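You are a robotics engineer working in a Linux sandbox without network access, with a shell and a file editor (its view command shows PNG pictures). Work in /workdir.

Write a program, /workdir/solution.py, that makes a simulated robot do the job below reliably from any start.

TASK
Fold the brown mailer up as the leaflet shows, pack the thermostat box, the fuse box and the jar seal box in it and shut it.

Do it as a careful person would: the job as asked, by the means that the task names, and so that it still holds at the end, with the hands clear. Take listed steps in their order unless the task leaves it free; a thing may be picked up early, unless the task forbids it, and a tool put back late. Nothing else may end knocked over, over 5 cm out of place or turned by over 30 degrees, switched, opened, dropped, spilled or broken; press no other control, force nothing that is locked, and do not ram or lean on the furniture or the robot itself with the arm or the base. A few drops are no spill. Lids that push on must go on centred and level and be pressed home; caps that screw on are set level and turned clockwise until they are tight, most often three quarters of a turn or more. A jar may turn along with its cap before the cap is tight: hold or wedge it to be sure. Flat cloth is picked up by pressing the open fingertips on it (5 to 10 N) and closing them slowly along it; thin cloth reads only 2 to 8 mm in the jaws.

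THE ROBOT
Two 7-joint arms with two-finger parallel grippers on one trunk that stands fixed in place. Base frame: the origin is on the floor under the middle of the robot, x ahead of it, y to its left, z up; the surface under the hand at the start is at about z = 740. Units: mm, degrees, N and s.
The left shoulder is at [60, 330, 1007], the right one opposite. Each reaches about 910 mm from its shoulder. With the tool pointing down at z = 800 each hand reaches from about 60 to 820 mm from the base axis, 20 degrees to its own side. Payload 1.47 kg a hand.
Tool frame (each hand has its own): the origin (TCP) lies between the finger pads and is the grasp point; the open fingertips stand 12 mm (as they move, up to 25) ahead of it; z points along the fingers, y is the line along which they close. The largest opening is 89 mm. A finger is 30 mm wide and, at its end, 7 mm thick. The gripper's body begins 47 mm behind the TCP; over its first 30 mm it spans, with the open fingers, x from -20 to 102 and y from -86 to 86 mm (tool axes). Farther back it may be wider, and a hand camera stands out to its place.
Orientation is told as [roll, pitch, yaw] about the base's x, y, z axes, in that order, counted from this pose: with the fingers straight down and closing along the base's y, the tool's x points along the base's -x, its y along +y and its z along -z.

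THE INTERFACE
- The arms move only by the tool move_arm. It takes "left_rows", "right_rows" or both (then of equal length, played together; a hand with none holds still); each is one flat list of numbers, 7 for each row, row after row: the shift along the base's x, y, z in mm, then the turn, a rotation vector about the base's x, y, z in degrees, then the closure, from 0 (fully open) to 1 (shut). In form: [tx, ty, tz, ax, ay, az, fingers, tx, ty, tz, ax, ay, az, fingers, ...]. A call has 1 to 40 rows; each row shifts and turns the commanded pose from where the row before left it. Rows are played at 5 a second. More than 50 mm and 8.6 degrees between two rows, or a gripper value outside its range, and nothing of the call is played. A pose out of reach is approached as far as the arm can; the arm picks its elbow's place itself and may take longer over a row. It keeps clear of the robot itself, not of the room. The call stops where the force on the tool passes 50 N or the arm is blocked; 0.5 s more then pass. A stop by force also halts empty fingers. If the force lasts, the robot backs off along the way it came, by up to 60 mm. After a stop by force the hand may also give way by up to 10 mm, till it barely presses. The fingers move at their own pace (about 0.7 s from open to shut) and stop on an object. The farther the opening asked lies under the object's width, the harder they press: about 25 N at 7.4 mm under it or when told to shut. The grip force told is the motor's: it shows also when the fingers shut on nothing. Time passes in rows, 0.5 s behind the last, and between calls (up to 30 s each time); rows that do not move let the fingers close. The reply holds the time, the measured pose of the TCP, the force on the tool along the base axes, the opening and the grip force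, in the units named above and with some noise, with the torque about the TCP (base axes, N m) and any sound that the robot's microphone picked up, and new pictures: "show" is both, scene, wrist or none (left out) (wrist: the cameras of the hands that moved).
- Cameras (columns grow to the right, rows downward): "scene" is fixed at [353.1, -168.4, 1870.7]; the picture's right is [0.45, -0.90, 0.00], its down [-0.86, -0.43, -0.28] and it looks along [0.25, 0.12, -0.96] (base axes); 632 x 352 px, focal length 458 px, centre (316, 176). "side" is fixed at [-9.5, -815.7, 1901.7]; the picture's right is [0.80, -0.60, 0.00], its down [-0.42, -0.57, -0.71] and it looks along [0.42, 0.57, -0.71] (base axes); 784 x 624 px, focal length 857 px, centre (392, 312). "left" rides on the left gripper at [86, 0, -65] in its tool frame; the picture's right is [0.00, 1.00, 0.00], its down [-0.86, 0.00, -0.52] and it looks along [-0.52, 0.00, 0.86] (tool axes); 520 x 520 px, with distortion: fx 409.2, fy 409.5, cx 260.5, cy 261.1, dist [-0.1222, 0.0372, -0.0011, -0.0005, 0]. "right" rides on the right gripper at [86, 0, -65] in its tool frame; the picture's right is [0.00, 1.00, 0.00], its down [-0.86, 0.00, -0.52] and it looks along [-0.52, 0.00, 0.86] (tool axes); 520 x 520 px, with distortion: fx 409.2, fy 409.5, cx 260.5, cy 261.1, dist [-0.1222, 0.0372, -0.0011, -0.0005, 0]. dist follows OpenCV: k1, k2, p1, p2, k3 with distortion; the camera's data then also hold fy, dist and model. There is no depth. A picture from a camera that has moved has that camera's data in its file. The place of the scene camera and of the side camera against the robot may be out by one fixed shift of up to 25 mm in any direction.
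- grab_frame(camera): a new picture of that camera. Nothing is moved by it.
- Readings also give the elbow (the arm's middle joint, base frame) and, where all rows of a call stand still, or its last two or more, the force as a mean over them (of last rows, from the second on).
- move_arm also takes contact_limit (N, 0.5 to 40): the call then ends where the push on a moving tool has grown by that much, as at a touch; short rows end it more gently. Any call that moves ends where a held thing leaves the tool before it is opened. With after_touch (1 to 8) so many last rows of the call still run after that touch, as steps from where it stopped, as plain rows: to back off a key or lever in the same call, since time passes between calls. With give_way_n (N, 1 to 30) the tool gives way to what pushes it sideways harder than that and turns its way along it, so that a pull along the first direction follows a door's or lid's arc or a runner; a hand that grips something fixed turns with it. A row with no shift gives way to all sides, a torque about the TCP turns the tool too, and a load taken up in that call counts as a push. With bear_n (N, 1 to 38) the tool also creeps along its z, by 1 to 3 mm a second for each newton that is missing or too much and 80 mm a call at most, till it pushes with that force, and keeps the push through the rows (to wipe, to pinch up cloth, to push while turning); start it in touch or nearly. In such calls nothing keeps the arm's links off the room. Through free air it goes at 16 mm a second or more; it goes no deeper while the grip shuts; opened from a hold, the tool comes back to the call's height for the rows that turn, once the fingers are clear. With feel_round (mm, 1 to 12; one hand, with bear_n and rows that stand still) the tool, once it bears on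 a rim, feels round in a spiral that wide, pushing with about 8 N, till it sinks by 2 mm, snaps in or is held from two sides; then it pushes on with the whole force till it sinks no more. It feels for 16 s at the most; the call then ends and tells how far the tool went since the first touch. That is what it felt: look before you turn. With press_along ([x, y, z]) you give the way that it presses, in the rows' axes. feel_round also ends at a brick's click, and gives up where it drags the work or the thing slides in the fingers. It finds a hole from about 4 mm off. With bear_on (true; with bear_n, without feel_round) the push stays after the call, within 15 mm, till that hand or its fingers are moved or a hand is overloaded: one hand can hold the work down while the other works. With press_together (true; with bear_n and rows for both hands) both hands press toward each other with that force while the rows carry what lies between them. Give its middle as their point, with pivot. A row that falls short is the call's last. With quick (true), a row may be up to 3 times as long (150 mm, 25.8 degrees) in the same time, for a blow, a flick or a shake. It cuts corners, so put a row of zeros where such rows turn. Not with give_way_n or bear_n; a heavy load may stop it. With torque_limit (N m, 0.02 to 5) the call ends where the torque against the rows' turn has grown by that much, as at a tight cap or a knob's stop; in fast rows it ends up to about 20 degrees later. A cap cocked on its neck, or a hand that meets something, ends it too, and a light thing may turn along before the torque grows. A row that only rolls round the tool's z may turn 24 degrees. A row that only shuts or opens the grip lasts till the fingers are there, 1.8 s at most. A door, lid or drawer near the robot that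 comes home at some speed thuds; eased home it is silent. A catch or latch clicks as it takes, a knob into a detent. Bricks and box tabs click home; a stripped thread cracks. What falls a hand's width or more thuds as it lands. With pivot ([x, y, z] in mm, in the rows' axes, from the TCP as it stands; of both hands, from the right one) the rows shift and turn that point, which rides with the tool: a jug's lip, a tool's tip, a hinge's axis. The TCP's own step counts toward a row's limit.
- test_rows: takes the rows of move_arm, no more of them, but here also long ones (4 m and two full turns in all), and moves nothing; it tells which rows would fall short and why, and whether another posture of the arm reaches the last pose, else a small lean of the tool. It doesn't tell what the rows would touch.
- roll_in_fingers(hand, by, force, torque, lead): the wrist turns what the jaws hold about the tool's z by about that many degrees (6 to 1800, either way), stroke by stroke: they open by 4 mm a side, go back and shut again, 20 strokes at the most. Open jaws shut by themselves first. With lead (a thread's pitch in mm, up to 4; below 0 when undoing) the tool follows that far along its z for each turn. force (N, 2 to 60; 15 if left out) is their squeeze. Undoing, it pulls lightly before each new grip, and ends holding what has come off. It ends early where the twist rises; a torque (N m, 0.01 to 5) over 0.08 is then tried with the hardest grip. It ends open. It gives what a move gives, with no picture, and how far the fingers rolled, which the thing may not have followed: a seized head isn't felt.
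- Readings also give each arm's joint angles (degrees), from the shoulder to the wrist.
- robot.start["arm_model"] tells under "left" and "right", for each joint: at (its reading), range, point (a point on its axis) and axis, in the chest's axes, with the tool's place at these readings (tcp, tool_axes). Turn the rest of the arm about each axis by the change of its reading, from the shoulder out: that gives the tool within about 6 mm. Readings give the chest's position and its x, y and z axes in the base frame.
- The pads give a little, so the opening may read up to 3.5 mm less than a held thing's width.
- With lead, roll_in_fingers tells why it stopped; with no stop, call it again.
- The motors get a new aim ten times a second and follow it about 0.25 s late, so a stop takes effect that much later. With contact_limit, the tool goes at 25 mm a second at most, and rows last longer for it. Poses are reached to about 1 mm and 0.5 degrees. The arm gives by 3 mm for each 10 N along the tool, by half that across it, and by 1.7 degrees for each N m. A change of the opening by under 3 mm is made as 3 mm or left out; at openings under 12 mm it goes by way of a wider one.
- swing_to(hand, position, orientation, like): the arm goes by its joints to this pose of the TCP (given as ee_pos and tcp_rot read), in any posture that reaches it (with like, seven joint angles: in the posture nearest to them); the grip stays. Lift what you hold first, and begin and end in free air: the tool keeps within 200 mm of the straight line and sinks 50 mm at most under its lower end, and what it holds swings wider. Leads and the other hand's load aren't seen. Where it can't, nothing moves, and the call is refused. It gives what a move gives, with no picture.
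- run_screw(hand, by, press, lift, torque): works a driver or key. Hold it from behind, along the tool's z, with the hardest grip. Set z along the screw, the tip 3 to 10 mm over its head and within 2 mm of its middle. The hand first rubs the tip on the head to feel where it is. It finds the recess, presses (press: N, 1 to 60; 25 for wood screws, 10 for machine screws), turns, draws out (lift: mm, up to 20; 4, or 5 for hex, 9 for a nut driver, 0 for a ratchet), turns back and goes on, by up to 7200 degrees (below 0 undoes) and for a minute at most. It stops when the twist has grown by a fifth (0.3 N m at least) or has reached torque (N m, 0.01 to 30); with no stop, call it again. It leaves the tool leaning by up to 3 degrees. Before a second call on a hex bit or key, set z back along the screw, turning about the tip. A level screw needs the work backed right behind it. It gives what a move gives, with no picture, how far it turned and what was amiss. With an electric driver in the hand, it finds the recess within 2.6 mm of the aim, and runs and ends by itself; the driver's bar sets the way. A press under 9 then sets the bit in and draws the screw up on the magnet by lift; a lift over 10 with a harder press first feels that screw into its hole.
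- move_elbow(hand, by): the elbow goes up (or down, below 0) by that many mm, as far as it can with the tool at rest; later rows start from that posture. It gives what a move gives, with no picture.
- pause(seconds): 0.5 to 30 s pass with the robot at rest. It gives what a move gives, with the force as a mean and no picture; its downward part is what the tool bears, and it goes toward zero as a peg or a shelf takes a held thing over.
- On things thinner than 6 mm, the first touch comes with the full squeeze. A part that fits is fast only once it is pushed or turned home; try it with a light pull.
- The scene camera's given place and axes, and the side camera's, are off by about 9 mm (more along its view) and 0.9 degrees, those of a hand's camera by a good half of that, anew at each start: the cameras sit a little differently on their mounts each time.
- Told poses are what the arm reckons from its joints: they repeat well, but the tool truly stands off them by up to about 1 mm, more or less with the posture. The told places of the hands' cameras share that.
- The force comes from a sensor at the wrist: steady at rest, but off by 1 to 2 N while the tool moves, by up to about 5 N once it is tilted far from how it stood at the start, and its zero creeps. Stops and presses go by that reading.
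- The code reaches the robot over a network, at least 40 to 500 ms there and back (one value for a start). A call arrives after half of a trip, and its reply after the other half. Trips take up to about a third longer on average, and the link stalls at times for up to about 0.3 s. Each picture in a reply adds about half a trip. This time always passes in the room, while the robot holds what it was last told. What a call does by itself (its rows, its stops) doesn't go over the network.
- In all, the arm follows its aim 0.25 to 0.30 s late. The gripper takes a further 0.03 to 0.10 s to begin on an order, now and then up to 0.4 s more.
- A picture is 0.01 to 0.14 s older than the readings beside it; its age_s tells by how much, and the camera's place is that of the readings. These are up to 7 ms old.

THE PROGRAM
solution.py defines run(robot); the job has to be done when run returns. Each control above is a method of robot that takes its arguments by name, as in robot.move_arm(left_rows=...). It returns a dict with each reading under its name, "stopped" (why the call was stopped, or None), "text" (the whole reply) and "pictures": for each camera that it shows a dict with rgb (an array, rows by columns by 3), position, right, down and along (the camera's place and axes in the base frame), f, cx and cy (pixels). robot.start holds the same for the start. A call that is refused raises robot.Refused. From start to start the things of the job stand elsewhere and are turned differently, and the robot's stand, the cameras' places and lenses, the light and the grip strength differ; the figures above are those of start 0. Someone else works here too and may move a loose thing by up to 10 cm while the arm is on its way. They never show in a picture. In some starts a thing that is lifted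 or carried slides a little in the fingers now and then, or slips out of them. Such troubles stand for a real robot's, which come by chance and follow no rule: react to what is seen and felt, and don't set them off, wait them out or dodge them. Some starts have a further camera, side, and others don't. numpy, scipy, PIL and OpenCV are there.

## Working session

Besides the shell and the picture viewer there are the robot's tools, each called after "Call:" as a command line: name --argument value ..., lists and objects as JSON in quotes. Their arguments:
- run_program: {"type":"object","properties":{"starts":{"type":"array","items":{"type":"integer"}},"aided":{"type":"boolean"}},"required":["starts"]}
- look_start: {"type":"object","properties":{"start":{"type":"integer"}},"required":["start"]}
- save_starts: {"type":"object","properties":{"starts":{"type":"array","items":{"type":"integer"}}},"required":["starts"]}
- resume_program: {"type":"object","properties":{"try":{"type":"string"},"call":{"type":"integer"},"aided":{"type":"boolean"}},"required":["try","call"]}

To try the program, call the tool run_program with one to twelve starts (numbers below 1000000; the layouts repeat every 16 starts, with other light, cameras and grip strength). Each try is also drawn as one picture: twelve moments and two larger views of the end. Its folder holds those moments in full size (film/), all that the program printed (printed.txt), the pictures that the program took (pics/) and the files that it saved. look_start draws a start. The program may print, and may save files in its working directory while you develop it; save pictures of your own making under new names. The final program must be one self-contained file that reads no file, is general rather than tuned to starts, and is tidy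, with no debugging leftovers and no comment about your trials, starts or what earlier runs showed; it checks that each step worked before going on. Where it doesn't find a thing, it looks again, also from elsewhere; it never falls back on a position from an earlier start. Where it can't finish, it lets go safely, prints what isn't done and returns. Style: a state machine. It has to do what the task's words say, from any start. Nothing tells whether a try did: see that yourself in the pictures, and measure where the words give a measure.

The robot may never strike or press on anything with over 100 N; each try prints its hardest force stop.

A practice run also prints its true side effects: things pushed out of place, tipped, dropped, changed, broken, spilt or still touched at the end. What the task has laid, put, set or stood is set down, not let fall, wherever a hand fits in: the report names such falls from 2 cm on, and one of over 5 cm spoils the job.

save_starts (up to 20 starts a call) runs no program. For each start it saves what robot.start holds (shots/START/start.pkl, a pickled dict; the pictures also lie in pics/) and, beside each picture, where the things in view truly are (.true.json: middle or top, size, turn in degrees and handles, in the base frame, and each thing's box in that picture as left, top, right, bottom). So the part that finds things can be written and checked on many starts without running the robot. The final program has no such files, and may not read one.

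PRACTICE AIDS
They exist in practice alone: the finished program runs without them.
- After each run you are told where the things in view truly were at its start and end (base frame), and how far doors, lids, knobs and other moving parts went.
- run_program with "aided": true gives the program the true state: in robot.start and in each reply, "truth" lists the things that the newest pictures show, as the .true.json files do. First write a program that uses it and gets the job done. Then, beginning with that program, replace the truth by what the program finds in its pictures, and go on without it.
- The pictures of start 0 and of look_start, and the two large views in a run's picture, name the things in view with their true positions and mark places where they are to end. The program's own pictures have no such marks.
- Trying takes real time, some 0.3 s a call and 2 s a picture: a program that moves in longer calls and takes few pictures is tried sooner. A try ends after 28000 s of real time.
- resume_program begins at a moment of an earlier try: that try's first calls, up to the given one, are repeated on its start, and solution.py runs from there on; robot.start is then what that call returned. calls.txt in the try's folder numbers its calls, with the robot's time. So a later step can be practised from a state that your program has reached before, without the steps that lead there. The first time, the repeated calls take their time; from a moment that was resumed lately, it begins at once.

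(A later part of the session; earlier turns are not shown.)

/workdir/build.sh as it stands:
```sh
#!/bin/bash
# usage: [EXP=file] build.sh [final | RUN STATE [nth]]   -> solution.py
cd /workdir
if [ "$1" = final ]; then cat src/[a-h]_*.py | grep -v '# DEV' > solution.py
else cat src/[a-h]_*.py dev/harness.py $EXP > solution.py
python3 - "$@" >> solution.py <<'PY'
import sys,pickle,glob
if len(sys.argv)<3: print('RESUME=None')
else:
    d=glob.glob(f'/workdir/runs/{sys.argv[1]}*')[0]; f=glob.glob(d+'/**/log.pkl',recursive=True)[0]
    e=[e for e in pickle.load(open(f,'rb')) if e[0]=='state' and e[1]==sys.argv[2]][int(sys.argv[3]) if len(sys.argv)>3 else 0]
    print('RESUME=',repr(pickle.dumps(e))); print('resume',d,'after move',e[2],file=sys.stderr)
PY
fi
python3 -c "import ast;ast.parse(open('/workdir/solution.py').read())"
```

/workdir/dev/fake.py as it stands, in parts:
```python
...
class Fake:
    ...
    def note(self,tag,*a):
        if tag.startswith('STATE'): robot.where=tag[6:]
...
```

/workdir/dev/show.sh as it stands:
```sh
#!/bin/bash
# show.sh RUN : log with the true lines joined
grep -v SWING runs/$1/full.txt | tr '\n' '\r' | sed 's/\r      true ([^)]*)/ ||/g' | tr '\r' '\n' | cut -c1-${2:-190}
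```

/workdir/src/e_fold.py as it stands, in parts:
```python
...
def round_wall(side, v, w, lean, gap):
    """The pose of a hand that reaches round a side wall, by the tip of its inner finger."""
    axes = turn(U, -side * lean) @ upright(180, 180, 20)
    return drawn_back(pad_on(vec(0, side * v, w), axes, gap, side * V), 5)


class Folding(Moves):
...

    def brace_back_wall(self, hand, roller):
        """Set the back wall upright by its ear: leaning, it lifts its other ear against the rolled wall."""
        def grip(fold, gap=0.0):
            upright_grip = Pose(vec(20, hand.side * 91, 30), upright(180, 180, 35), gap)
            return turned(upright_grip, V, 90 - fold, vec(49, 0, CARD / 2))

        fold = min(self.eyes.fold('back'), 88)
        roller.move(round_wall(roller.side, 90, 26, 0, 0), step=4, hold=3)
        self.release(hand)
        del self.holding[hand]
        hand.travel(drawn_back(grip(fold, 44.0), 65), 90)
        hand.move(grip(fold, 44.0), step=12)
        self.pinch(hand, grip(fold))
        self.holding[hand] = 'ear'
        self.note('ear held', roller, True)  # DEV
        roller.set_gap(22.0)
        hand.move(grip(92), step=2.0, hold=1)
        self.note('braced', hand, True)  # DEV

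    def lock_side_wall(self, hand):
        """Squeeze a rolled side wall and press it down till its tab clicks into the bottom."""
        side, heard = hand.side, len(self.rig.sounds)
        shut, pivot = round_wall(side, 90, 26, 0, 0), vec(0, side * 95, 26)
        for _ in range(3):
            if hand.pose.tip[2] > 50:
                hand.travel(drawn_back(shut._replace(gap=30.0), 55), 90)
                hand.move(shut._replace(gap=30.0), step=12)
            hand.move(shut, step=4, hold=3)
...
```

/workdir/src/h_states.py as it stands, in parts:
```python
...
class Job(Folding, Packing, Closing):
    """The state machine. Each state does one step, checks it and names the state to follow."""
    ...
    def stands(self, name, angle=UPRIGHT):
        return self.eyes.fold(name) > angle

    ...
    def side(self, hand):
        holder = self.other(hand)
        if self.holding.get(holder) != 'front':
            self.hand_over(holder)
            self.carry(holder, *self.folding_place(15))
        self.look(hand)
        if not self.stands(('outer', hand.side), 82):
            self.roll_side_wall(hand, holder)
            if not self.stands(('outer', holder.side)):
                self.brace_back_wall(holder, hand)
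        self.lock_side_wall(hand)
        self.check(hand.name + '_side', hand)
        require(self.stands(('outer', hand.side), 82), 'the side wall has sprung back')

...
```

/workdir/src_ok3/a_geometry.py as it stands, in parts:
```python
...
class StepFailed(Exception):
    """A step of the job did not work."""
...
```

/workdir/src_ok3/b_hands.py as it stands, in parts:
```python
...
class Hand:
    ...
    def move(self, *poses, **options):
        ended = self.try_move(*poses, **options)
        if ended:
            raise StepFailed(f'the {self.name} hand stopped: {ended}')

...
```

View /workdir/runs/069_start4/film.png

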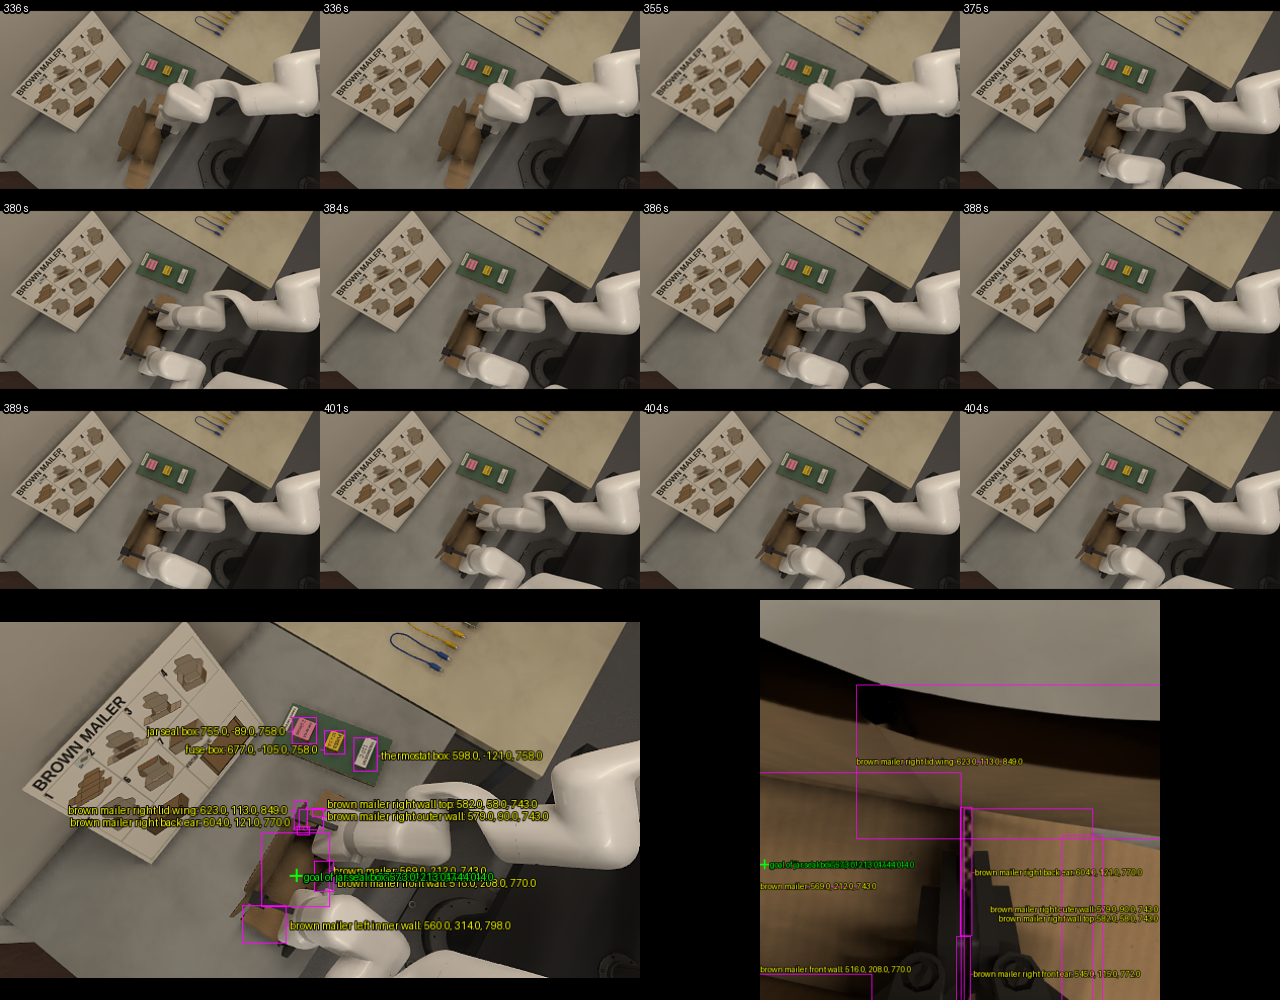

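```bash
cd /workdir && for r in 061_start4 062_start4 066_start4; do echo == $r; dev/show.sh $r 200| grep -vE "see|STATE|ear " | head -12; done; for r in 059_start0 059_start13 060_start1 060_start2 060_start5 060_start6; do echo == $r; dev/show.sh $r 200 | grep -E "B=[0-9]+ *(wL|$| e)|rolled|released|pressed.*click|lock|LT=" | grep -v "^back" | head -5; done
```

```text
== 061_start4
pinch t=237 #118 l [-52.6  29.9  31.1] F [ 0.3 -0.5  0.1] gap 2.9 
pinch t=291 #158 r [-49.9 -29.5  31. ] F [ 0.1 -0.1  0.1] gap 2.9 
The mailer is folded, packed and shut.
== 062_start4
rolled t=362 #201 l [-0.5 89.5 32. ] F [-0.3 -0.1  3. ] gap 10.1  || B=79 F=89 LI=119 LO=90 LT=61 eLB=90 eLF=90 eRB=80 eRF=83 wL=-9
released t=368 #206 l [-4.2 87.2 75.6] F [ 0.4 -0.5  0.5] gap 0.0  || B=79 F=89 LI=76 LO=39 LT=40 eLB=79 eLF=83 eRB=80 eRF=83 wL=-9
touched t=371 #209 l [-3.9 87.2 68.9] F [ 0.1 -0.   0.1] gap 0.0  || B=79 F=89 LI=83 LO=36 LT=40 eLB=79 eLF=82 eRB=80 eRF=83 wL=-9
pressed t=373 #211 l [-1.5 84.6 66.1] F [-6.1  0.  18. ] gap 0.0  || B=78 F=89 LI=84 LO=37 LT=39 eLB=83 eLF=83 eRB=80 eRF=83 wL=-9
lifted t=374 #213 l [-3.9 87.4 99.2] F [ 0.2  0.4 -0.8] gap 0.0  || B=78 F=88 LI=67 LO=41 LT=34 eLB=79 eLF=83 eRB=80 eRF=83 wL=-9
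rolled t=382 #219 l [-1.4 90.2 32.1] F [-2.   2.2  4.7] gap 34.4  || B=79 F=89 LI=82 LO=39 LT=41 eLB=88 eLF=84 eRB=80 eRF=83 wL=-9
rolled t=386 #222 l [-1.7 89.5 31.7] F [-1.   0.3  2.5] gap 34.0  || B=79 F=89 LI=83 LO=38 LT=40 eLB=86 eLF=83 eRB=80 eRF=83 wL=-9
rolled t=389 #225 l [-1.4 88.8 30.5] F [-0.9 -1.9 -0.1] gap 34.0  || B=79 F=88 LI=83 LO=35 LT=40 eLB=79 eLF=82 eRB=80 eRF=83 wL=-9
left side: the inner wall does not lie against the outer one
CRASH ~~~~~~~~~~~~~^^^^^^
  File "solution.py", line 1158, in lock_side_wall
    require(6 < hand.opening < 12.5, 'the inner wall does not lie against the outer one')
== 066_start4
rolled t=363 #201 l [-0.9 90.  31.9] F [ 0.4 -0.9  2.8] gap 10.1  || B=79 F=89 LI=118 LO=90 LT=61 eLB=90 eLF=90 eRB=80 eRF=83 wL=-9
preloaded t=364 #203 l [ 0.3 89.5 28.9] F [-9.4  3.3 29.2] gap 11.6  || B=79 F=89 LI=118 LO=90 LT=62 eLB=90 eLF=90 eRB=80 eRF=83 wL=-9
eased t=367 #205 l [-0.6 90.4 18.5] F [1.  0.6 3.1] gap 14.4  || B=79 F=89 LI=119 LO=90 LT=60 eLB=90 eLF=90 eRB=80 eRF=83 wL=-9
released t=371 #209 l [-5.8 90.2 75.1] F [-6.   3.6  4. ] gap 10.4  || B=79 F=86 LI=70 LO=38 LT=41 eLB=79 eLF=82 eRB=80 eRF=83 wL=-9
touched t=375 #213 l [-3.5 87.6 69.1] F [ 6.  -4.2 -3.3] gap 0.0  || B=78 F=89 LI=81 LO=37 LT=41 eLB=80 eLF=83 eRB=80 eRF=83 wL=-9
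pressed t=377 #215 l [-2.2 85.3 68. ] F [ 0.6 -4.2 12.9] gap 0.0  || B=78 F=89 LI=83 LO=39 LT=39 eLB=85 eLF=83 eRB=80 eRF=83 wL=-9
lifted t=379 #218 l [ -3.8  87.7 102.7] F [ 5.9 -4.1 -3.9] gap 0.0  || B=78 F=89 LI=70 LO=41 LT=34 eLB=79 eLF=83 eRB=80 eRF=83 wL=-9
rolled t=387 #224 l [-1.4 90.6 32.2] F [ 3.4 -1.9  2.4] gap 34.4  || B=79 F=89 LI=82 LO=40 LT=41 eLB=91 eLF=84 eRB=80 eRF=83 wL=-9
rolled t=390 #227 l [-1.5 89.9 32. ] F [ 5.1 -2.5 -0.4] gap 34.0  || B=79 F=89 LI=83 LO=39 LT=40 eLB=87 eLF=84 eRB=80 eRF=83 wL=-9
rolled t=393 #230 l [-1.4 89.5 31.3] F [ 5.9 -4.4 -1.4] gap 34.0  || B=79 F=89 LI=84 LO=38 LT=39 eLB=86 eLF=83 eRB=80 eRF=83 wL=-9
left side: the inner wall does not lie against the outer one
The mailer is folded, packed and shut.
== 059_start0
    see p28 slr [554.7 209.2  20.8] err [-0.3  2.2 -0.2] 0.89 B=0 wL=21
    see p36 slr [576.4 210.9  35.3] err [-0.6  1.9 -0.7] 0.86 B=94 wL=-11
rolled t=499 #211 l [-0.7 88.4 32.5] F [-1.4  0.8  2.5] gap 10.6 ['heard: click']
    see p49 sl [556.8 206.2  14.5] err [0.8 2.2 0.5] 0.97 LO=88 LT=94 LI=85
rolled t=577 #244 r [ -1.2 -92.1  31.8] F [-0.9 -2.4  4. ] gap 11.0 
== 059_start13
    see p25 slr [616.  229.9  35.4] err [-2.  -0.1 -0.6] 0.88 B=90 wL=-14
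rolled t=392 #169 l [ 0.2 88.9 32.5] F [0.  0.8 5.9] gap 10.9 
pressed t=403 #175 l [-2.8 86.3 64.8] F [-8.3 -0.2 18.4] gap 0.0 ['heard: click']
    see p38 sl [609.6 227.5  14.8] err [ 0.6 -1.5 -0.2] 0.93 eRB=85/78 LO=86 LT=94 LI=85
rolled t=471 #203 r [ -0.1 -88.7  35.3] F [-0.1 -1.3  7.2] gap 10.0 
== 060_start1
    see p25 slr [557.5 205.8  30. ] err [ 0.5 -1.2 -0. ] 0.89 B=86 wL=-14
rolled t=389 #165 l [-1.7 90.2 32.3] F [ 1.2 -0.5  3.6] gap 10.4 ['heard: click']
    see p38 sl [562.  205.5  15.4] err [0.  0.5 0.4] 0.94 eRB=85/79 LO=88 LT=94 LI=85
rolled t=469 #198 r [  1.  -87.4  38.6] F [ 0.7 -0.8  8.8] gap 10.4 
pressed t=480 #204 r [ -2.5 -85.8  65.5] F [-5.3 -3.9 17.4] gap 0.0 ['heard: click']
== 060_start2
    see p25 slr [549.  197.9  30.2] err [-1.   1.9  0.2] 0.85 B=79 eLB=-30/-8 wL=-5
    see p28 slr [549.  197.8  30.3] err [-1.   1.8  0.3] 0.88 B=79 wL=-5
    see p36 slr [555.3 198.   34.5] err [-0.7  2.  -0.5] 0.85 B=82 eLB=-31/-12 wL=-9
rolled t=540 #214 l [-1.9 88.7 32. ] F [0.7 1.4 2.7] gap 10.4 
pressed t=552 #220 l [-3.3 85.5 65.9] F [-6.4  1.4 17.5] gap 0.0 ['heard: click']
== 060_start5
    see p29 slr [561.1 205.9  28.3] err [ 0.1 -1.1  0.3] 0.83 B=92 eLB=-40/-44 wL=-11
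rolled t=388 #175 l [-1.2 90.  32.3] F [0.1 0.9 2.9] gap 10.8 ['heard: click']
    see p42 sl [562.6 207.3  15.9] err [-0.4  0.3  0.9] 0.93 eRB=85/5 LO=89 LT=94 LI=85
rolled t=467 #209 r [ -0.6 -90.9  30.8] F [0.4 0.2 2.9] gap 4.0 
rolled t=548 #239 r [ -0.  -90.6  30.6] F [ 0.1 -2.4  4.3] gap 4.0 
== 060_start6
    see p29 slr [562.4 207.6  38.6] err [-0.6 -0.4 -0.4] 0.87 B=84 wL=-12
rolled t=380 #178 l [-1.4 90.5 32.1] F [ 1.7 -0.2  2.6] gap 10.7 ['heard: click']
    see p42 sl [555.9 206.6  15.3] err [1.9 0.6 0.3] 0.95 eRB=85/80 LO=89 LT=94 LI=85
rolled t=454 #211 r [  0.6 -94.1  31.5] F [ 2.4 -2.8  1.2] gap 4.1 
rolled t=532 #241 r [  1.  -89.5  38.1] F [-0.1 -2.7  8.2] gap 10.4 
17:table edge parallel to y: x approx per start 0:450 1:500 2:490 3:535 4:450 5:495 6:440 7:455 8:505 9:455 10:455 11:450 12:425 13:515 14:435 15:485. leaflet foot ~410 behind edge. Board ~285x125, 10 thick.
21:1 back wall: R pins base (open, lean fwd 35); L friction-lifts left wing with pad of lower finger, leans, slides in, pinches wing (yaw 180), drives lid hinge on its arc to 120 (lid -15), R off, on to ~155 (strut on table, no holder needed), back, release -> rest ~85.
28:dev/model.py = offline panels/gripper clearance (clear, hands, draw). ori(yaw,toward,lean): body leans TOWARD azimuth. Working pose idea: x_c in 545..580, y_c=max(200,board+252), heading 0; one primitive lift_edge (touch table or depth -6) for wing/front/sides.
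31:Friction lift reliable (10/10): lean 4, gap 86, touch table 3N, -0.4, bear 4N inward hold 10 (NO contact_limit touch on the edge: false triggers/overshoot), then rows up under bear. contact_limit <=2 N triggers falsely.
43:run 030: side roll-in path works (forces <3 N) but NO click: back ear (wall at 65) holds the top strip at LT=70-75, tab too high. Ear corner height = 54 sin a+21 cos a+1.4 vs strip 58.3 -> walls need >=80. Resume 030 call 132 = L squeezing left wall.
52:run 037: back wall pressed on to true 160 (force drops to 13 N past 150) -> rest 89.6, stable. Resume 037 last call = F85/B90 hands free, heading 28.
```

```bash
cd /workdir && cp src/e_fold.py /tmp/e_fold_brace.py && python3 - <<'E'
s=open('src/e_fold.py').read()
a=s.index("    def brace_back_wall"); b=s.index("    def lock_side_wall")
open('src/e_fold.py','w').write(s[:a]+s[b:])
s=open('src/h_states.py').read()
s=s.replace('''            if not self.stands(('outer', holder.side)):
                self.brace_back_wall(holder, hand)
''','')
open('src/h_states.py','w').write(s)
E
cat > dev/exp.py <<'E'
KEYS=ROLL_IN[1:]+[(82,26,0,16),(84,26,0,12),(90,26,0,0)]
ROLL_IN=ROLL_IN[:1]
def lock(self,hand):
    self.note('k0',hand,True)
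    for k in KEYS:
        hand.move(round_wall(hand.side,*k),step=6,hold=1); self.note(f'k{k}',hand,True)
    raise StepFailed('end')
Job.lock_side_wall=lock
_s=Job.left_side
def f(s):
    try: _s(s)
    except StepFailed as e: print('exp:',e)
    return 'done'
Job.left_side=f
E
EXP=dev/exp.py ./build.sh 061_start4 left_side
```

```text
resume /workdir/runs/061_start4 after move 190
```

Call:
resume_program --try "061_start4" --call 190 --aided true

```text
start 4: the program ran to its end; ended at 367 s after 25 calls; force stops 0; side effects: parcel front is still touched; parcel left side is still touched; parcel left inner is still touched; picture: runs/070_start4/film.png
truly, at the start (base frame, mm): brown mailer middle [573.0, 161.0, 741.0], turned -99.0 degrees; thermostat box middle [598.0, -121.0, 758.0], turned 101.0 degrees; brown mailer inside top [577.0, 160.0, 743.0], turned -99.0 degrees; fuse box middle [677.0, -105.0, 758.0], turned 101.0 degrees; jar seal box middle [755.0, -89.0, 758.0], turned 101.0 degrees; brown mailer right inner wall middle [543.0, -23.0, 741.0], turned to -0.0 degrees (shut 90.0, open 0.0); brown mailer right wall top middle [548.0, 8.0, 741.0], turned to -0.0 degrees (shut 90.0, open 0.0); brown mailer right front ear middle [480.0, 63.0, 741.0], turned to -0.0 degrees (shut 90.0, open 0.0); brown mailer right outer wall middle [553.0, 40.0, 741.0], turned to -0.0 degrees (shut 90.0, open 0.0); brown mailer front wall middle [496.0, 173.0, 741.0], turned to 0.0 degrees (shut 90.0, open 0.0); brown mailer left front ear middle [515.0, 282.0, 741.0], turned to -0.0 degrees (shut 90.0, open 0.0); spares order board middle [682.0, -104.0, 745.0], turned 101.0 degrees; brown mailer right back ear middle [631.0,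 39.0, 741.0], turned to 0.0 degrees (shut 90.0, open 0.0); brown mailer left outer wall middle [592.0, 282.0, 741.0], turned to -0.0 degrees (shut 90.0, open 0.0); brown mailer left wall top middle [597.0, 314.0, 741.0], turned to -0.0 degrees (shut 90.0, open 0.0); brown mailer left inner wall middle [602.0, 345.0, 741.0], turned to -0.0 degrees (shut 90.0, open 0.0)
truly, at the end (base frame, mm): brown mailer middle [555.0, 204.0, 742.0], turned -75.0 degrees; thermostat box middle [598.0, -121.0, 758.0], turned 101.0 degrees; brown mailer inside top [559.0, 205.0, 744.0], turned -75.0 degrees; fuse box middle [677.0, -105.0, 758.0], turned 101.0 degrees; jar seal box middle [755.0, -89.0, 758.0], turned 101.0 degrees; brown mailer left wall top middle [532.0, 291.0, 802.0], turned to 65.4 degrees (shut 90.0, open 0.0); brown mailer left inner wall middle [533.0, 288.0, 775.0], turned to 114.4 degrees (shut 90.0, open 0.0); brown mailer left outer wall middle [531.0, 294.0, 772.0], turned to 90.1 degrees (shut 90.0, open 0.0); brown mailer left front ear middle [505.0, 284.0, 771.0], turned to 89.6 degrees (shut 90.0, open 0.0); brown mailer front wall middle [507.0, 192.0, 772.0], turned to 88.5 degrees (shut 90.0, open 0.0); brown mailer left back ear middle [564.0, 300.0, 773.0], turned to 89.6 degrees (shut 90.0, open 0.0); brown mailer right front ear middle [551.0, 108.0, 770.0], turned to 82.8 degrees (shut 90.0, open 0.0); brown mailer left lid wing middle [598.0, 322.0, 845.0], turned to -9.0 degrees (shut 90.0, open 0.0); brown mailer right back ear middle [611.0, 123.0, 773.0], turned to 80.4 degrees (shut 90.0, open 0.0); brown mailer right outer wall middle [586.0, 86.0, 742.0], turned to 0.8 degrees (shut 90.0, open 0.0); brown mailer back wall middle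 [608.0, 218.0, 770.0], turned to 79.4 degrees (shut 90.0, open 0.0)
truly, parts that move: brown mailer right inner wall turns from 90 (shut) to 0 (open) degrees: -0 at the start, -0 to 0.1 on the way, 0.1 at the end; brown mailer right wall top turns from 90 (shut) to 0 (open) degrees: -0 at the start, -0 to 0.8 on the way, 0.8 at the end; brown mailer right front ear turns from 90 (shut) to 0 (open) degrees: -0 at the start, -0 to 82.9 on the way, 82.8 at the end; brown mailer right outer wall turns from 90 (shut) to 0 (open) degrees: -0 at the start, -0 to 9.3 on the way, 0.8 at the end; brown mailer front wall turns from 90 (shut) to 0 (open) degrees: 0 at the start, 0 to 89 on the way, 88.5 at the end; brown mailer left front ear turns from 90 (shut) to 0 (open) degrees: -0 at the start, -0 to 90 on the way, 89.6 at the end; brown mailer right back ear turns from 90 (shut) to 0 (open) degrees: 0 at the start, 0 to 80.5 on the way, 80.4 at the end; brown mailer left outer wall turns from 90 (shut) to 0 (open) degrees: -0 at the start, -0 to 90.4 on the way, 90.1 at the end
exp: end
The mailer is folded, packed and shut.
```

```bash
cd /workdir && dev/show.sh 070_start4 230| head -20;  EXP=dev/exp.py ./build.sh 060_start6 left_side
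```

```text
STATE left_side t=336 #190 
    see p1 sl [555.4 204.5  14.5] err [ 0.4  1.5 -0.5] 0.96 eLB=85/79
k0 t=356 #198 l [-1.8 84.5 66.5] F [0.4 0.3 2. ] gap 58.3  || B=78 F=89 LI=11 LO=90 LT=60 eLB=90 eLF=90 eRB=80 eRF=83 wL=-9
k(51, 62, 24, 58) t=358 #200 l [-1.5 79.9 54.2] F [0.4 0.9 2.6] gap 58.3  || B=79 F=89 LI=27 LO=90 LT=65 eLB=90 eLF=90 eRB=80 eRF=83 wL=-9
k(52, 49, 19, 50) t=359 #202 l [-1.2 77.7 45.1] F [-0.2 -0.9  2.3] gap 50.0  || B=79 F=89 LI=47 LO=90 LT=66 eLB=90 eLF=90 eRB=80 eRF=83 wL=-9
k(58, 38, 10, 42) t=361 #204 l [-1.5 80.3 38.9] F [ 0.5 -1.6  1.7] gap 42.4  || B=79 F=89 LI=66 LO=90 LT=67 eLB=89 eLF=90 eRB=80 eRF=83 wL=-9
k(67, 29, 2, 33) t=362 #206 l [-2.2 82.8 32.9] F [ 0.  -2.   0.8] gap 32.9  || B=79 F=89 LI=86 LO=88 LT=65 eLB=89 eLF=89 eRB=80 eRF=83 wL=-9
k(78, 26, 0, 22) t=363 #208 l [-1.7 88.8 30.1] F [ 0.2 -2.4  0.2] gap 22.0  || B=79 F=88 LI=103 LO=89 LT=64 eLB=89 eLF=89 eRB=80 eRF=83 wL=-9
k(82, 26, 0, 16) t=364 #210 l [-1.4 90.  29.9] F [-0.3 -2.3 -0.6] gap 16.3  || B=79 F=88 LI=109 LO=90 LT=65 eLB=89 eLF=89 eRB=80 eRF=83 wL=-9
k(84, 26, 0, 12) t=365 #212 l [-1.8 90.5 29.9] F [ 0.1 -2.4 -0.9] gap 12.0  || B=79 F=88 LI=113 LO=90 LT=65 eLB=90 eLF=90 eRB=80 eRF=83 wL=-9
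k(90, 26, 0, 0) t=366 #214 l [-1.9 90.1 30.2] F [ 0.3 -2.8  0. ] gap 9.1  || B=79 F=88 LI=114 LO=90 LT=65 eLB=90 eLF=90 eRB=80 eRF=83 wL=-9
exp: end
The mailer is folded, packed and shut.resume /workdir/runs/060_start6 after move 166
```

```bash
cd /workdir && cat src/g_lid.py src/f_pack.py
```

```text
# ---------------------------------------------------------------------------------- the lid

class Closing(Moves):
    """Bend the lid's flaps and lead them into the tray."""

    def lid_folds(self, **others):
        return {'back': self.eyes.fold('back'), 'lid': self.eyes.fold('lid'), **others}

    def crease_tuck(self, hand):
        """Pinch the end of the tuck flap and roll it round its hinge."""
        def grip(fold, gap=0.0):
            folds = self.lid_folds(tuck=fold)
            axes = turn(W, hand.side * 72) @ upright(180 + 90 * hand.side, 0, 90)
            return Pose(panel_point('tuck', folds, 228, hand.side * 56), panel_pose('tuck', folds)[0] @ axes, gap)

        first = self.eyes.fold('tuck')
        hand.travel(drawn_back(grip(first, 46.0), 60), 190)
        hand.move(grip(first, 46.0), step=12)
        self.pinch(hand, grip(first))
        hand.move(*[grip(fold) for fold in np.linspace(first, 125, 21)], hold=2)
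        hand.move(*[grip(fold) for fold in np.arange(117, 70, -7.5)], hold=1)
        self.release(hand, 24.0, 95.0)
        self.eyes.state['tuck'] = 66.0

    def fold_wing(self, hand):
        """Sweep a wing round its hinge with the shut fingers, then squeeze it to the lid."""
        folds = self.lid_folds()
        axes = turn(V, 90 - folds['back'] - folds['lid']) @ upright(hand.side * 90, hand.side * 90, 75)

        def at(inward, outward, gap):
            return pad_on(panel_point('lid', folds, 161, hand.side * (81 + outward), inward), axes, gap, U)

        sweep = (-12, 34), (10, 30), (26, 19), (32, 3), (30, -12), (22, -26)
        hand.travel(at(-34, 85, 0.0), 130)
        hand.move(at(-34, 34, 0.0), step=15)
        hand.move(*[at(*place, 0.0) for place in sweep], step=7, hold=1)
        hand.move(at(30, 0, 0.0), at(28, 32, 0.0), at(28, 32, 56.0), step=12, hold=2)
        hand.move(at(30, 0, 56.0), at(28, -24, 56.0), step=7)
        hand.move(at(9, -24, 10.5), step=4, hold=3)
        self.note('wing squeezed', hand)  # DEV
        hand.move(at(26, -24, 50.0), step=6, hold=1)
        hand.move(at(26, 8, 50.0), at(20, 70, 50.0), step=15)
        self.eyes.state['wing', hand.side] = 88.0

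    def lead_lid_in(self, hand):
        """Take the lid and the bent tuck flap between the fingertips and lead the flap in."""
        def on_lid(lid, behind):
            return panel_point('lid', {'back': 90, 'lid': lid}, 202.5 - behind, 0, -CARD / 2)

        def wedge(lid):
            lean = min(lid, np.interp(lid, [10, 66], [10, 22]))
            halves = np.radians([lid - lean, 53 - lid + lean])
            depth = 31 * np.cos(halves[1])
            gap = np.sum(depth * np.tan(halves) + CARD / 2 / np.cos(halves))
            return pad_on(on_lid(lid, depth / np.cos(halves[0])), upright(90, 180, lean), gap, -U)

        first = self.eyes.fold('lid') + self.eyes.fold('back') - 90
        closed = wedge(first)
        wide = shifted(closed._replace(gap=54.0), -2 * U)
        self.approach(hand, drawn_back(wide, 55), 230)
        hand.move(drawn_back(wide, -10), step=6)
        hand.move(pad_on(on_lid(first, 27), closed.axes, 14.0, -U), step=4, hold=3)
        self.note('tuck squeezed', hand)  # DEV
        hand.move(pad_on(on_lid(first, 24), closed.axes, 30.0, -U), closed, step=4, hold=2)
        hand.move(*[wedge(lid) for lid in np.linspace(first, 56, 20)[1:]], hold=1)
        self.note('56', hand, True)  # DEV
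        hand.move(*[wedge(lid) for lid in np.linspace(56, 66, 5)[1:]], hold=1)
        self.note('66', hand, True)  # DEV
        hand.move(*[pad_on(on_lid(67, 40), upright(90, 180, lean), gap, -U)
                    for lean, gap in ((16, 46), (8, 54), (0, 64))], hold=1)
        hand.move(*[pad_on(on_lid(lid, 40), upright(90), 64.0, -U) for lid in np.linspace(67, 88, 9)[1:]], hold=1)
        hand.lift_off(25 * W)
        self.eyes.state.update({'lid': 85.0, 'tuck': 90.0})

    def press_lid(self, hand):
        """Press the lid home with the shut fingertips, and feel that it is down on the walls."""
        hand.travel(Pose(vec(-20, 0, 86), upright(90), 0.0))
        hand.tare()
        require(hand.touch(-34 * W, 4.0, step=3.0), 'the lid is not under the fingers')
        hand.bear(-W, 12.0, hold=8)
        self.note('lid pressed', hand)  # DEV
        height = hand.measured.tip[2]
        hand.lift_off(60 * W)
        require(height < 62, 'the lid does not go down')


# ---------------------------------------------------------------------------------- packing

Grip = namedtuple('Grip', 'name pose lean width across')


def tips_meet(pose, points):
    """Whether any of the points lies between the fingertips or under them."""
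    x, y, _ = np.abs((points - pose.tip) @ pose.axes).T
    return bool(np.any((x < 18) & (y < pose.gap / 2 + 11)))


def grip_height(lean):
    """How high over a small box's foot the middle of the fingertips takes it."""
    return 5 + 15 * cos_sin(lean)[1]


class Packing(Moves):
    """Bring the small boxes into the tray with the right hand."""

    def foot(self, box):
        return self.rig.frame.from_base(frame_of(box).origin)

    def view_from_above(self, place):
        """The right hand's view of a place, taken from over the mailer's height."""
        toward = azimuth(self.rig.frame.from_base(self.right.shoulder) - place)
        self.right.wander(looking_at(place, upright(toward, toward, 28), 385), 240)
        self.right.unwind()
        return self.eyes.view('right')

    def find_boxes(self, names):
        board = self.eyes.board.middle if self.eyes.board else vec(650, -170, TABLE)
        view = self.view_from_above(self.rig.frame.from_base(board))
        return {name: self.eyes.spot(name, view) or self.search_box(name) for name in names}

    def search_box(self, name):
        """Look for a small box with the scene camera, and along the way to the tray."""
        self.park(self.right)
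        scene = self.eyes.view('scene')
        self.eyes.find_board(scene)
        box = self.eyes.spot(name, scene)
        for place in ([self.foot(box)] if box else []) + [vec(0, -240, 0), vec(0, 0, 0)]:
            box = self.eyes.spot(name, self.view_from_above(place))
            if box:
                return box
        raise StepFailed(f'the {name} was not found')

    def in_tray(self, box):
        u, v, _ = self.foot(box)
        return abs(u) < 47 and abs(v) < 85

    def rim(self, model, state):
        return self.rig.frame.from_base(np.vstack(model.placed(state)[0]))

    def grips(self, name, box, across):
        """Grips across a small box or by its ends, the more upright ones first."""
        kind, foot = ITEMS[name], self.foot(box)
        width = kind.width if across else kind.length
        outward = azimuth(foot - self.rig.frame.from_base(self.right.shoulder))
        yaw = outward + wrap(box['heading'] - self.rig.frame.heading + 90 * (not across) - outward, 180)
        for spin, lean in [(0, 12), (0, 18), (180, 10), (0, 25)] + [(0, 32), (0, 38)] * (not across):
            axes = upright(yaw + spin, yaw + spin + 180, lean)
            pose = Pose(foot + grip_height(lean) * W, axes, min(width + 16, FULL_GAP))
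            yield Grip(name, pose, lean, width, across)

    def choose_grip(self, boxes):
        """A free grip in reach, across the nearest box that has one, or else by a box's ends."""
        hand, mailer = self.right, self.rim(MAILER, self.eyes.state)
        names = sorted(boxes, key=lambda name: np.linalg.norm(frame_of(boxes[name]).origin - hand.shoulder))
        for across, name in itertools.product((True, False), names):
            others = [self.rim(BOXES[other], boxes[other]) for other in names if other != name]
            for grip in self.grips(name, boxes[name], across):
                above = shifted(grip.pose, 60 * W)
                if not (any(tips_meet(grip.pose, points) for points in others) or meets(grip.pose, mailer)
                        or meets(above, mailer)) and hand.reaches(hand.way_to(above, 90) + [grip.pose]):
                    return grip
        raise StepFailed('no small box can be taken')

    def pick(self, grip, box):
        """Take a small box. Returns whether it was still there to be taken."""
        hand = self.right
        hand.travel(shifted(grip.pose, 60 * W), 90)
        seen = self.eyes.refine(grip.name, box, self.eyes.view('right'))
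        if not seen or np.linalg.norm(self.foot(seen) - self.foot(box)) > 7:
            return False
        pose = shifted(grip.pose, (self.foot(seen) - self.foot(box)) * (U + V))
        hand.move(shifted(pose, 60 * W), shifted(pose, 22 * W), hold=2)
        if not hand.touch(-22 * W, 5.0, step=4.0):
            hand.move(pose._replace(gap=grip.width - 5), hold=3)
            self.note('gripped', hand)  # DEV
            if abs(hand.opening - grip.width) < 3.5:
                hand.holds = grip.width
                hand.shift(32 * W, step=10)
                return True
            hand.set_gap(pose.gap)
        hand.lift_off(60 * W)
        return False

    def set_down(self, at):
        """Lower what the right hand holds until it rests, there or higher up, and let go."""
        hand = self.right
        hand.tare()
        landed = hand.touch(at.tip - 5 * W - hand.pose.tip, 3.0, step=2.5)
        self.note('down', hand)  # DEV
        require(landed and abs(hand.opening - hand.holds) < 3.5, 'the small box was not set down')
        width, hand.holds = hand.holds, 0
        hand.set_gap(width + 5)
        hand.lift_off(80 * W)

    def bring_nearer(self, lean, others):
        """Set the held box down on the board's nearest free place."""
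        hand, board = self.right, self.eyes.board
        require(board, 'the board was not found')
        spots = Frame(*board.middle, board.heading).to_base([(k, 0, 0) for k in np.arange(-90, 91, 10.0)])
        free = [spot for spot in spots if all(np.linalg.norm(spot - other) > 70 for other in others)]
        spot = min(free, key=lambda place: np.linalg.norm(place - hand.shoulder))
        at = hand.pose._replace(tip=self.rig.frame.from_base(spot) + grip_height(lean) * W)
        hand.travel(shifted(at, 32 * W))
        self.set_down(at)

    def put_in(self, name, lean):
        """Carry the held box low over the table, lift it over the side wall and set it down."""
        hand = self.right
        aside = vec(-30, -255, max(hand.pose.tip[2], 50))
        hand.move(hand.pose._replace(tip=aside), step=30)
        hand.travel(Pose(aside, upright(0, 180, lean), hand.gap))
        require(self.eyes.locate(self.left), 'the mailer is not where it was')
        at = Pose(vec(3, ITEMS[name].slot, CARD + grip_height(lean)), upright(0, 180, lean), hand.gap)
        over = shifted(at, 72 * W)
        beside = over._replace(tip=vec(-10, -140, over.tip[2]))
        hand.move(at._replace(tip=vec(-20, -160, aside[2])), beside, over, step=30, hold=1)
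        self.note('over', hand)  # DEV
        self.set_down(at)
        hand.move(*[hand.pose._replace(tip=vec(u, v, 100)) for u, v, _ in (beside.tip, aside)])
```

```bash
cd /workdir && cat src/c_2eyes.py src/c_3eyes.py; sed -n '/def press_lid/,$p' src_ok3/g_lid.py
```

```text
# ---------------------------------------------------------------------------------- seeing

MAILER = Model({name: prism(panel.outline, 0, CARD, 9.0) for name, panel in PANELS.items()}, panel_pose)
BOXES = {name: Model({name: prism(rectangle(-kind.length / 2, kind.length / 2, -kind.width / 2, kind.width / 2),
                                  0, kind.height, 3.0)}, lambda *_: (np.eye(3), np.zeros(3)))
         for name, kind in ITEMS.items()}
Patch = namedtuple('Patch', 'middle length width heading')
LOOSE = {'x': 10.0, 'y': 10.0, 'heading': 5.0}
BENCH = (250, -480), (1100, 750)
BOARD_TOP = 10.0
CAMERA_AT, CAMERA_AIM = vec(86, 0, -65), unit((-0.44, 0, 0.90))

# Warmth and greenness as they differ from the grey table's: where the likeness begins and is full.
SHADES = {
    'card': [(0, 0.0, 0.42), (0, 0.95, 0.75), (1, -0.2, -0.1), (1, 0.3, 0.2)],
    'board': [(1, 0.06, 0.18), (0, 0.3, 0.15)],
    'fuse box': [(0, 0.3, 0.85), (1, 0.12, 0.24)],
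    'jar seal box': [(1, 0.0, -0.22)],
    'thermostat box': [(0, 0.25, 0.15), (1, 0.14, 0.07), (1, -0.14, -0.07), (2, -0.05, 0.27)],
}


def likeness(view, table, thing):
    """How like a thing's colour each pixel is, given the table's warmth and greenness."""
    grey = (np.abs(view.colour[..., :2] - table) < (0.1, 0.05)).all(-1) & ~view.dark & (view.hidden == 0)
    colour = view.colour - vec(*table, np.median(view.colour[grey, 2]) if grey.any() else 0.0)
    ramps = [np.clip((colour[..., i] - zero) / (one - zero), 0, 1) for i, zero, one in SHADES[thing]]
    return (np.prod(ramps, axis=0) * ~view.dark).astype(np.float32)


def table_colour(views, state):
    """The warmth and greenness of the table round the mailer."""
    plan = Plan((state['x'] - 100, state['y'] - 320), (state['x'] + 300, state['y'] + 320), TABLE, 6.0)
    colours = []
    for view in views:
        colour, seen = plan.spread(view, view.colour, state)
        colours.append(colour[seen & (colour[..., 2] > np.log(60)), :2])
    colours = np.vstack(colours)
    if len(colours) < 100:
        raise StepFailed(f'the {views[0].camera} camera does not show the table')
    return np.median(colours[colours[:, 0] < np.percentile(colours[:, 0], 10) + 0.2], axis=0)


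def search(sights, state, headings):
    """The mailer's place that suits the pictures best, by sliding its outline over the table."""
    plan, half, best = Plan(*BENCH, TABLE, 4.0), 80, (-np.inf, state)
    votes = [np.prod(plan.spread(view, 2 * like - 1, state), axis=0) for view, like in sights]
    for heading in headings:
        solids, _ = MAILER.placed({**state, 'heading': heading})
        score = 0.0
        for (view, _), vote in zip(sights, votes):
            eye = view.mounted(state)[0]
            shadow = np.zeros((2 * half + 1,) * 2, np.float32)
            for points in solids:
                cast = eye + (points - eye) * (eye[2] - TABLE) / np.maximum(eye[2] - points[:, 2:], 30)
                cells = (cast[:, :2] - (state['x'], state['y'])) / plan.pitch + half
                cv2.fillConvexPoly(shadow, cv2.convexHull(np.round(cells).astype(np.int32)), 1)
            score = score + cv2.filter2D(vote, -1, shadow, borderType=cv2.BORDER_CONSTANT)
        row, column = np.unravel_index(np.argmax(score), score.shape)
        if score[row, column] > best[0]:
            x, y, _ = plan.place((column, row))
            best = score[row, column], {**state, 'x': x, 'y': y, 'heading': heading}
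    return best[1]


def likeliest(sights, state, choices):
    """The state with that choice of folds at which the mailer covers most card and least else."""
    votes = [(2 * like - 1) * (view.hidden == 0) for view, like in sights]

    def change(folds):
        return sum(abs(angle - state.get(name, 0.0)) for name, angle in folds.items())

    def score(folds):
        solids, _ = MAILER.placed({**state, **folds})
        covered = sum(vote[view.cover(solids, state) > 0].sum() for (view, _), vote in zip(sights, votes))
        return covered - change(folds)

    return {**state, **max(choices, key=score)}


def settle(sights, state, unsure):
    """Fit the mailer's place and its creased folds to the sights, trying the unsure folds first."""
    def spreads():
        return {**LOOSE, **{name: 2.0 for name in PANELS if name in state}}

    for _ in range(2 if unsure else 0):
        for choices in unsure:
            state = likeliest(sights, state, choices)
        state, _ = fit(MAILER, state, spreads(), sights, (16, 12, 8))
    return fit(MAILER, state, spreads(), sights)


def patches(view, like, state, z):
    """The rectangles round the patches of a likeness, taken to lie on a level."""
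    plan = Plan(*BENCH, z, 1.5)
    on_plan, seen = plan.spread(view, like, state)
    mask = cv2.morphologyEx(((on_plan > 0.55) & seen).view(np.uint8), cv2.MORPH_CLOSE, np.ones((3, 3)))
    for contour in cv2.findContours(mask, cv2.RETR_EXTERNAL, cv2.CHAIN_APPROX_SIMPLE)[0]:
        middle, size, angle = cv2.minAreaRect(contour)
        if min(size) > 6:
            yield Patch(plan.place(middle), plan.pitch * (max(size) + 1), plan.pitch * (min(size) + 1),
                        angle + 90 * (size[1] > size[0]))


def distance_to(patch, points):
    """How far points lie outside a patch, seen from above."""
    local = Frame(*patch.middle, patch.heading).from_base(points)[:, :2]
    return np.linalg.norm(np.maximum(np.abs(local) - (patch.length / 2, patch.width / 2), 0), axis=1)


def table_edge(views, state):
    """Where the table ends toward the robot: the first fall of brightness, in most views."""
    plan = Plan((state['x'] - 300, state['y'] - 220), (state['x'] - 30, state['y'] + 260), TABLE, 1.0)
    found = []
    for view in views:
        card = cv2.dilate(view.cover(MAILER.placed(state)[0], state), np.ones((9, 9), np.uint8))
        bright, seen = plan.spread(view, np.where(card, np.nan, view.colour[..., 2]), state)
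        bright = np.ma.array(bright, mask=~seen | np.isnan(bright))
        rise = bright[:, 4:] - bright[:, :-4]
        profile = np.ma.median(rise, axis=0).filled(0) * (rise.count(axis=0) > 40)
        peaks = np.flatnonzero((profile > 0.12) & (profile == ndimage.maximum_filter1d(profile, 9)))
        found += [plan.low[0] + 2 + peak for peak in peaks[-1:]]
    if len(found) < 3:
        raise StepFailed("the table's edge was not seen")
    return float(np.median(found))


def looking_at(target, axes, distance):
    """The pose from which the hand's camera sees a point, clear of the fingers."""
    tcp = target - axes @ (distance * CAMERA_AIM + CAMERA_AT)
    return Pose(tcp + tip_ahead(FULL_GAP) * axes[:, 2], axes, FULL_GAP)


class Eyes:
    """The cameras and what they have shown: the mailer's state, the table's edge, the board."""

    def __init__(self, rig):
        self.rig = rig
        self.state = {'x': 600.0, 'y': 180.0, 'z': TABLE, 'heading': 0.0}
        self.table = {}
        self.edge = None
        self.board = None

    def view(self, camera):
        view = View(camera, self.rig.robot.grab_frame(camera=camera)['pictures'][camera])
        view.hide(self.rig.left.solids() + self.rig.right.solids(), self.state)
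        if camera not in self.table:
            self.table[camera] = table_colour([view], self.state)
        return view

    def sights(self, views, thing='card'):
        return [(view, likeness(view, self.table[view.camera], thing)) for view in views]

    def keep(self, state):
        self.state = state
        self.rig.frame = frame_of(state)

    def fold(self, name):
        return self.state.get(name, 0.0)

    def find_blank(self, view):
        """Look for the flat blank in a view. Returns whether it is there."""
        sights = self.sights([view])
        state = search(sights, self.state, np.arange(-180, 180, 6.0))
        state, share = fit(MAILER, state, LOOSE, sights)
        if share > 0.6:
            self.keep(state)
        return share > 0.6

    def calibrate(self, views):
        """Find how the hands' cameras and the scene camera sit, from views of the flat blank."""
        for camera in self.table:
            self.table[camera] = table_colour([view for view in views if view.camera == camera], self.state)
        near = self.sights([view for view in views if view.camera != 'scene'])
        far = self.sights([view for view in views if view.camera == 'scene'])
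        mounts = {(hand, i): 4.0 if i < 3 else 0.5 for hand in ('left', 'right') for i in range(6)}
        state = search(near, self.state, self.state['heading'] + np.arange(-4, 5, 2.0))
        state, _ = fit(MAILER, state, {**LOOSE, **mounts}, near)
        state, _ = fit(MAILER, state, {('scene', i): 15.0 if i < 3 else 0.7 for i in range(6)}, far,
                       (24, 16, 12, 8, 5, 4, 3))
        if min(agreement(MAILER, state, [sight]) for sight in near + far) < 0.75:
            raise StepFailed('the views of the blank do not agree')
        self.keep(state)
        self.edge = table_edge(views, state)
        self.find_board(far[0][0])

    def find_board(self, view):
        found = patches(*self.sights([view], 'board')[0], self.state, TABLE + BOARD_TOP)
        self.board = max((patch for patch in found if patch.width > 60), key=lambda patch: patch.length,
                         default=self.board)

    def locate(self, *hands, **options):
        return self.follow(self.sights([self.view(name) for name in ['scene'] + [h.name for h in hands]]),
                           **options)

    def follow(self, sights, unsure=()):
        """Bring the mailer's place and folds up to date. Returns whether it was recognised.

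        unsure holds, for each part that may be far from where it was, the sets of folds to try.
        """
        frame = self.rig.frame
        guess = {**self.state, 'x': frame.origin[0], 'y': frame.origin[1], 'heading': frame.heading}
        state, share = settle(sights, guess, unsure)
        for _ in range(2):
            if share > 0.8:
                break
            guess = search(sights, guess, frame.heading + np.arange(-60, 61, 5.0))
            state, share = max((state, share), settle(sights, guess, unsure), key=lambda pair: pair[1])
        self.share = share  # DEV
        if share > 0.6:
            self.keep(state)
        return share > 0.6

    def spot(self, name, view):
        """The state of a small box in a view, or None."""
        kind, sights, fits = ITEMS[name], self.sights([view], name), []
        for patch in patches(*sights[0], self.state, TABLE + BOARD_TOP + kind.height):
            if (-10 < patch.length - kind.length < 24 and -6 < patch.width - kind.width < 24
                    and self.edge < patch.middle[0] < self.edge + 390):
                for heading in (patch.heading, patch.heading + 90):
                    guess = {**self.state, 'x': patch.middle[0], 'y': patch.middle[1],
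                             'z': self.ground(patch.middle), 'heading': heading}
                    fits.append(fit(BOXES[name], guess, {**LOOSE, 'z': 0.5}, sights))
        box, share = max(fits, key=lambda pair: pair[1], default=(None, 0.0))
        self.share = share  # DEV
        return box if share > 0.45 else None

    def refine(self, name, box, view):
        """The state of a small box in a view if it is still about where it was, or None."""
        box, share = fit(BOXES[name], box, LOOSE, self.sights([view], name), (24, 16, 12, 8, 5, 4))
        self.share = share  # DEV
        return box if share > 0.4 else None

    def ground(self, place):
        """The height of what carries a small box at a place."""
        on_board = self.board is not None and distance_to(self.board, place[None])[0] <= 0
        return TABLE + BOARD_TOP * on_board
```

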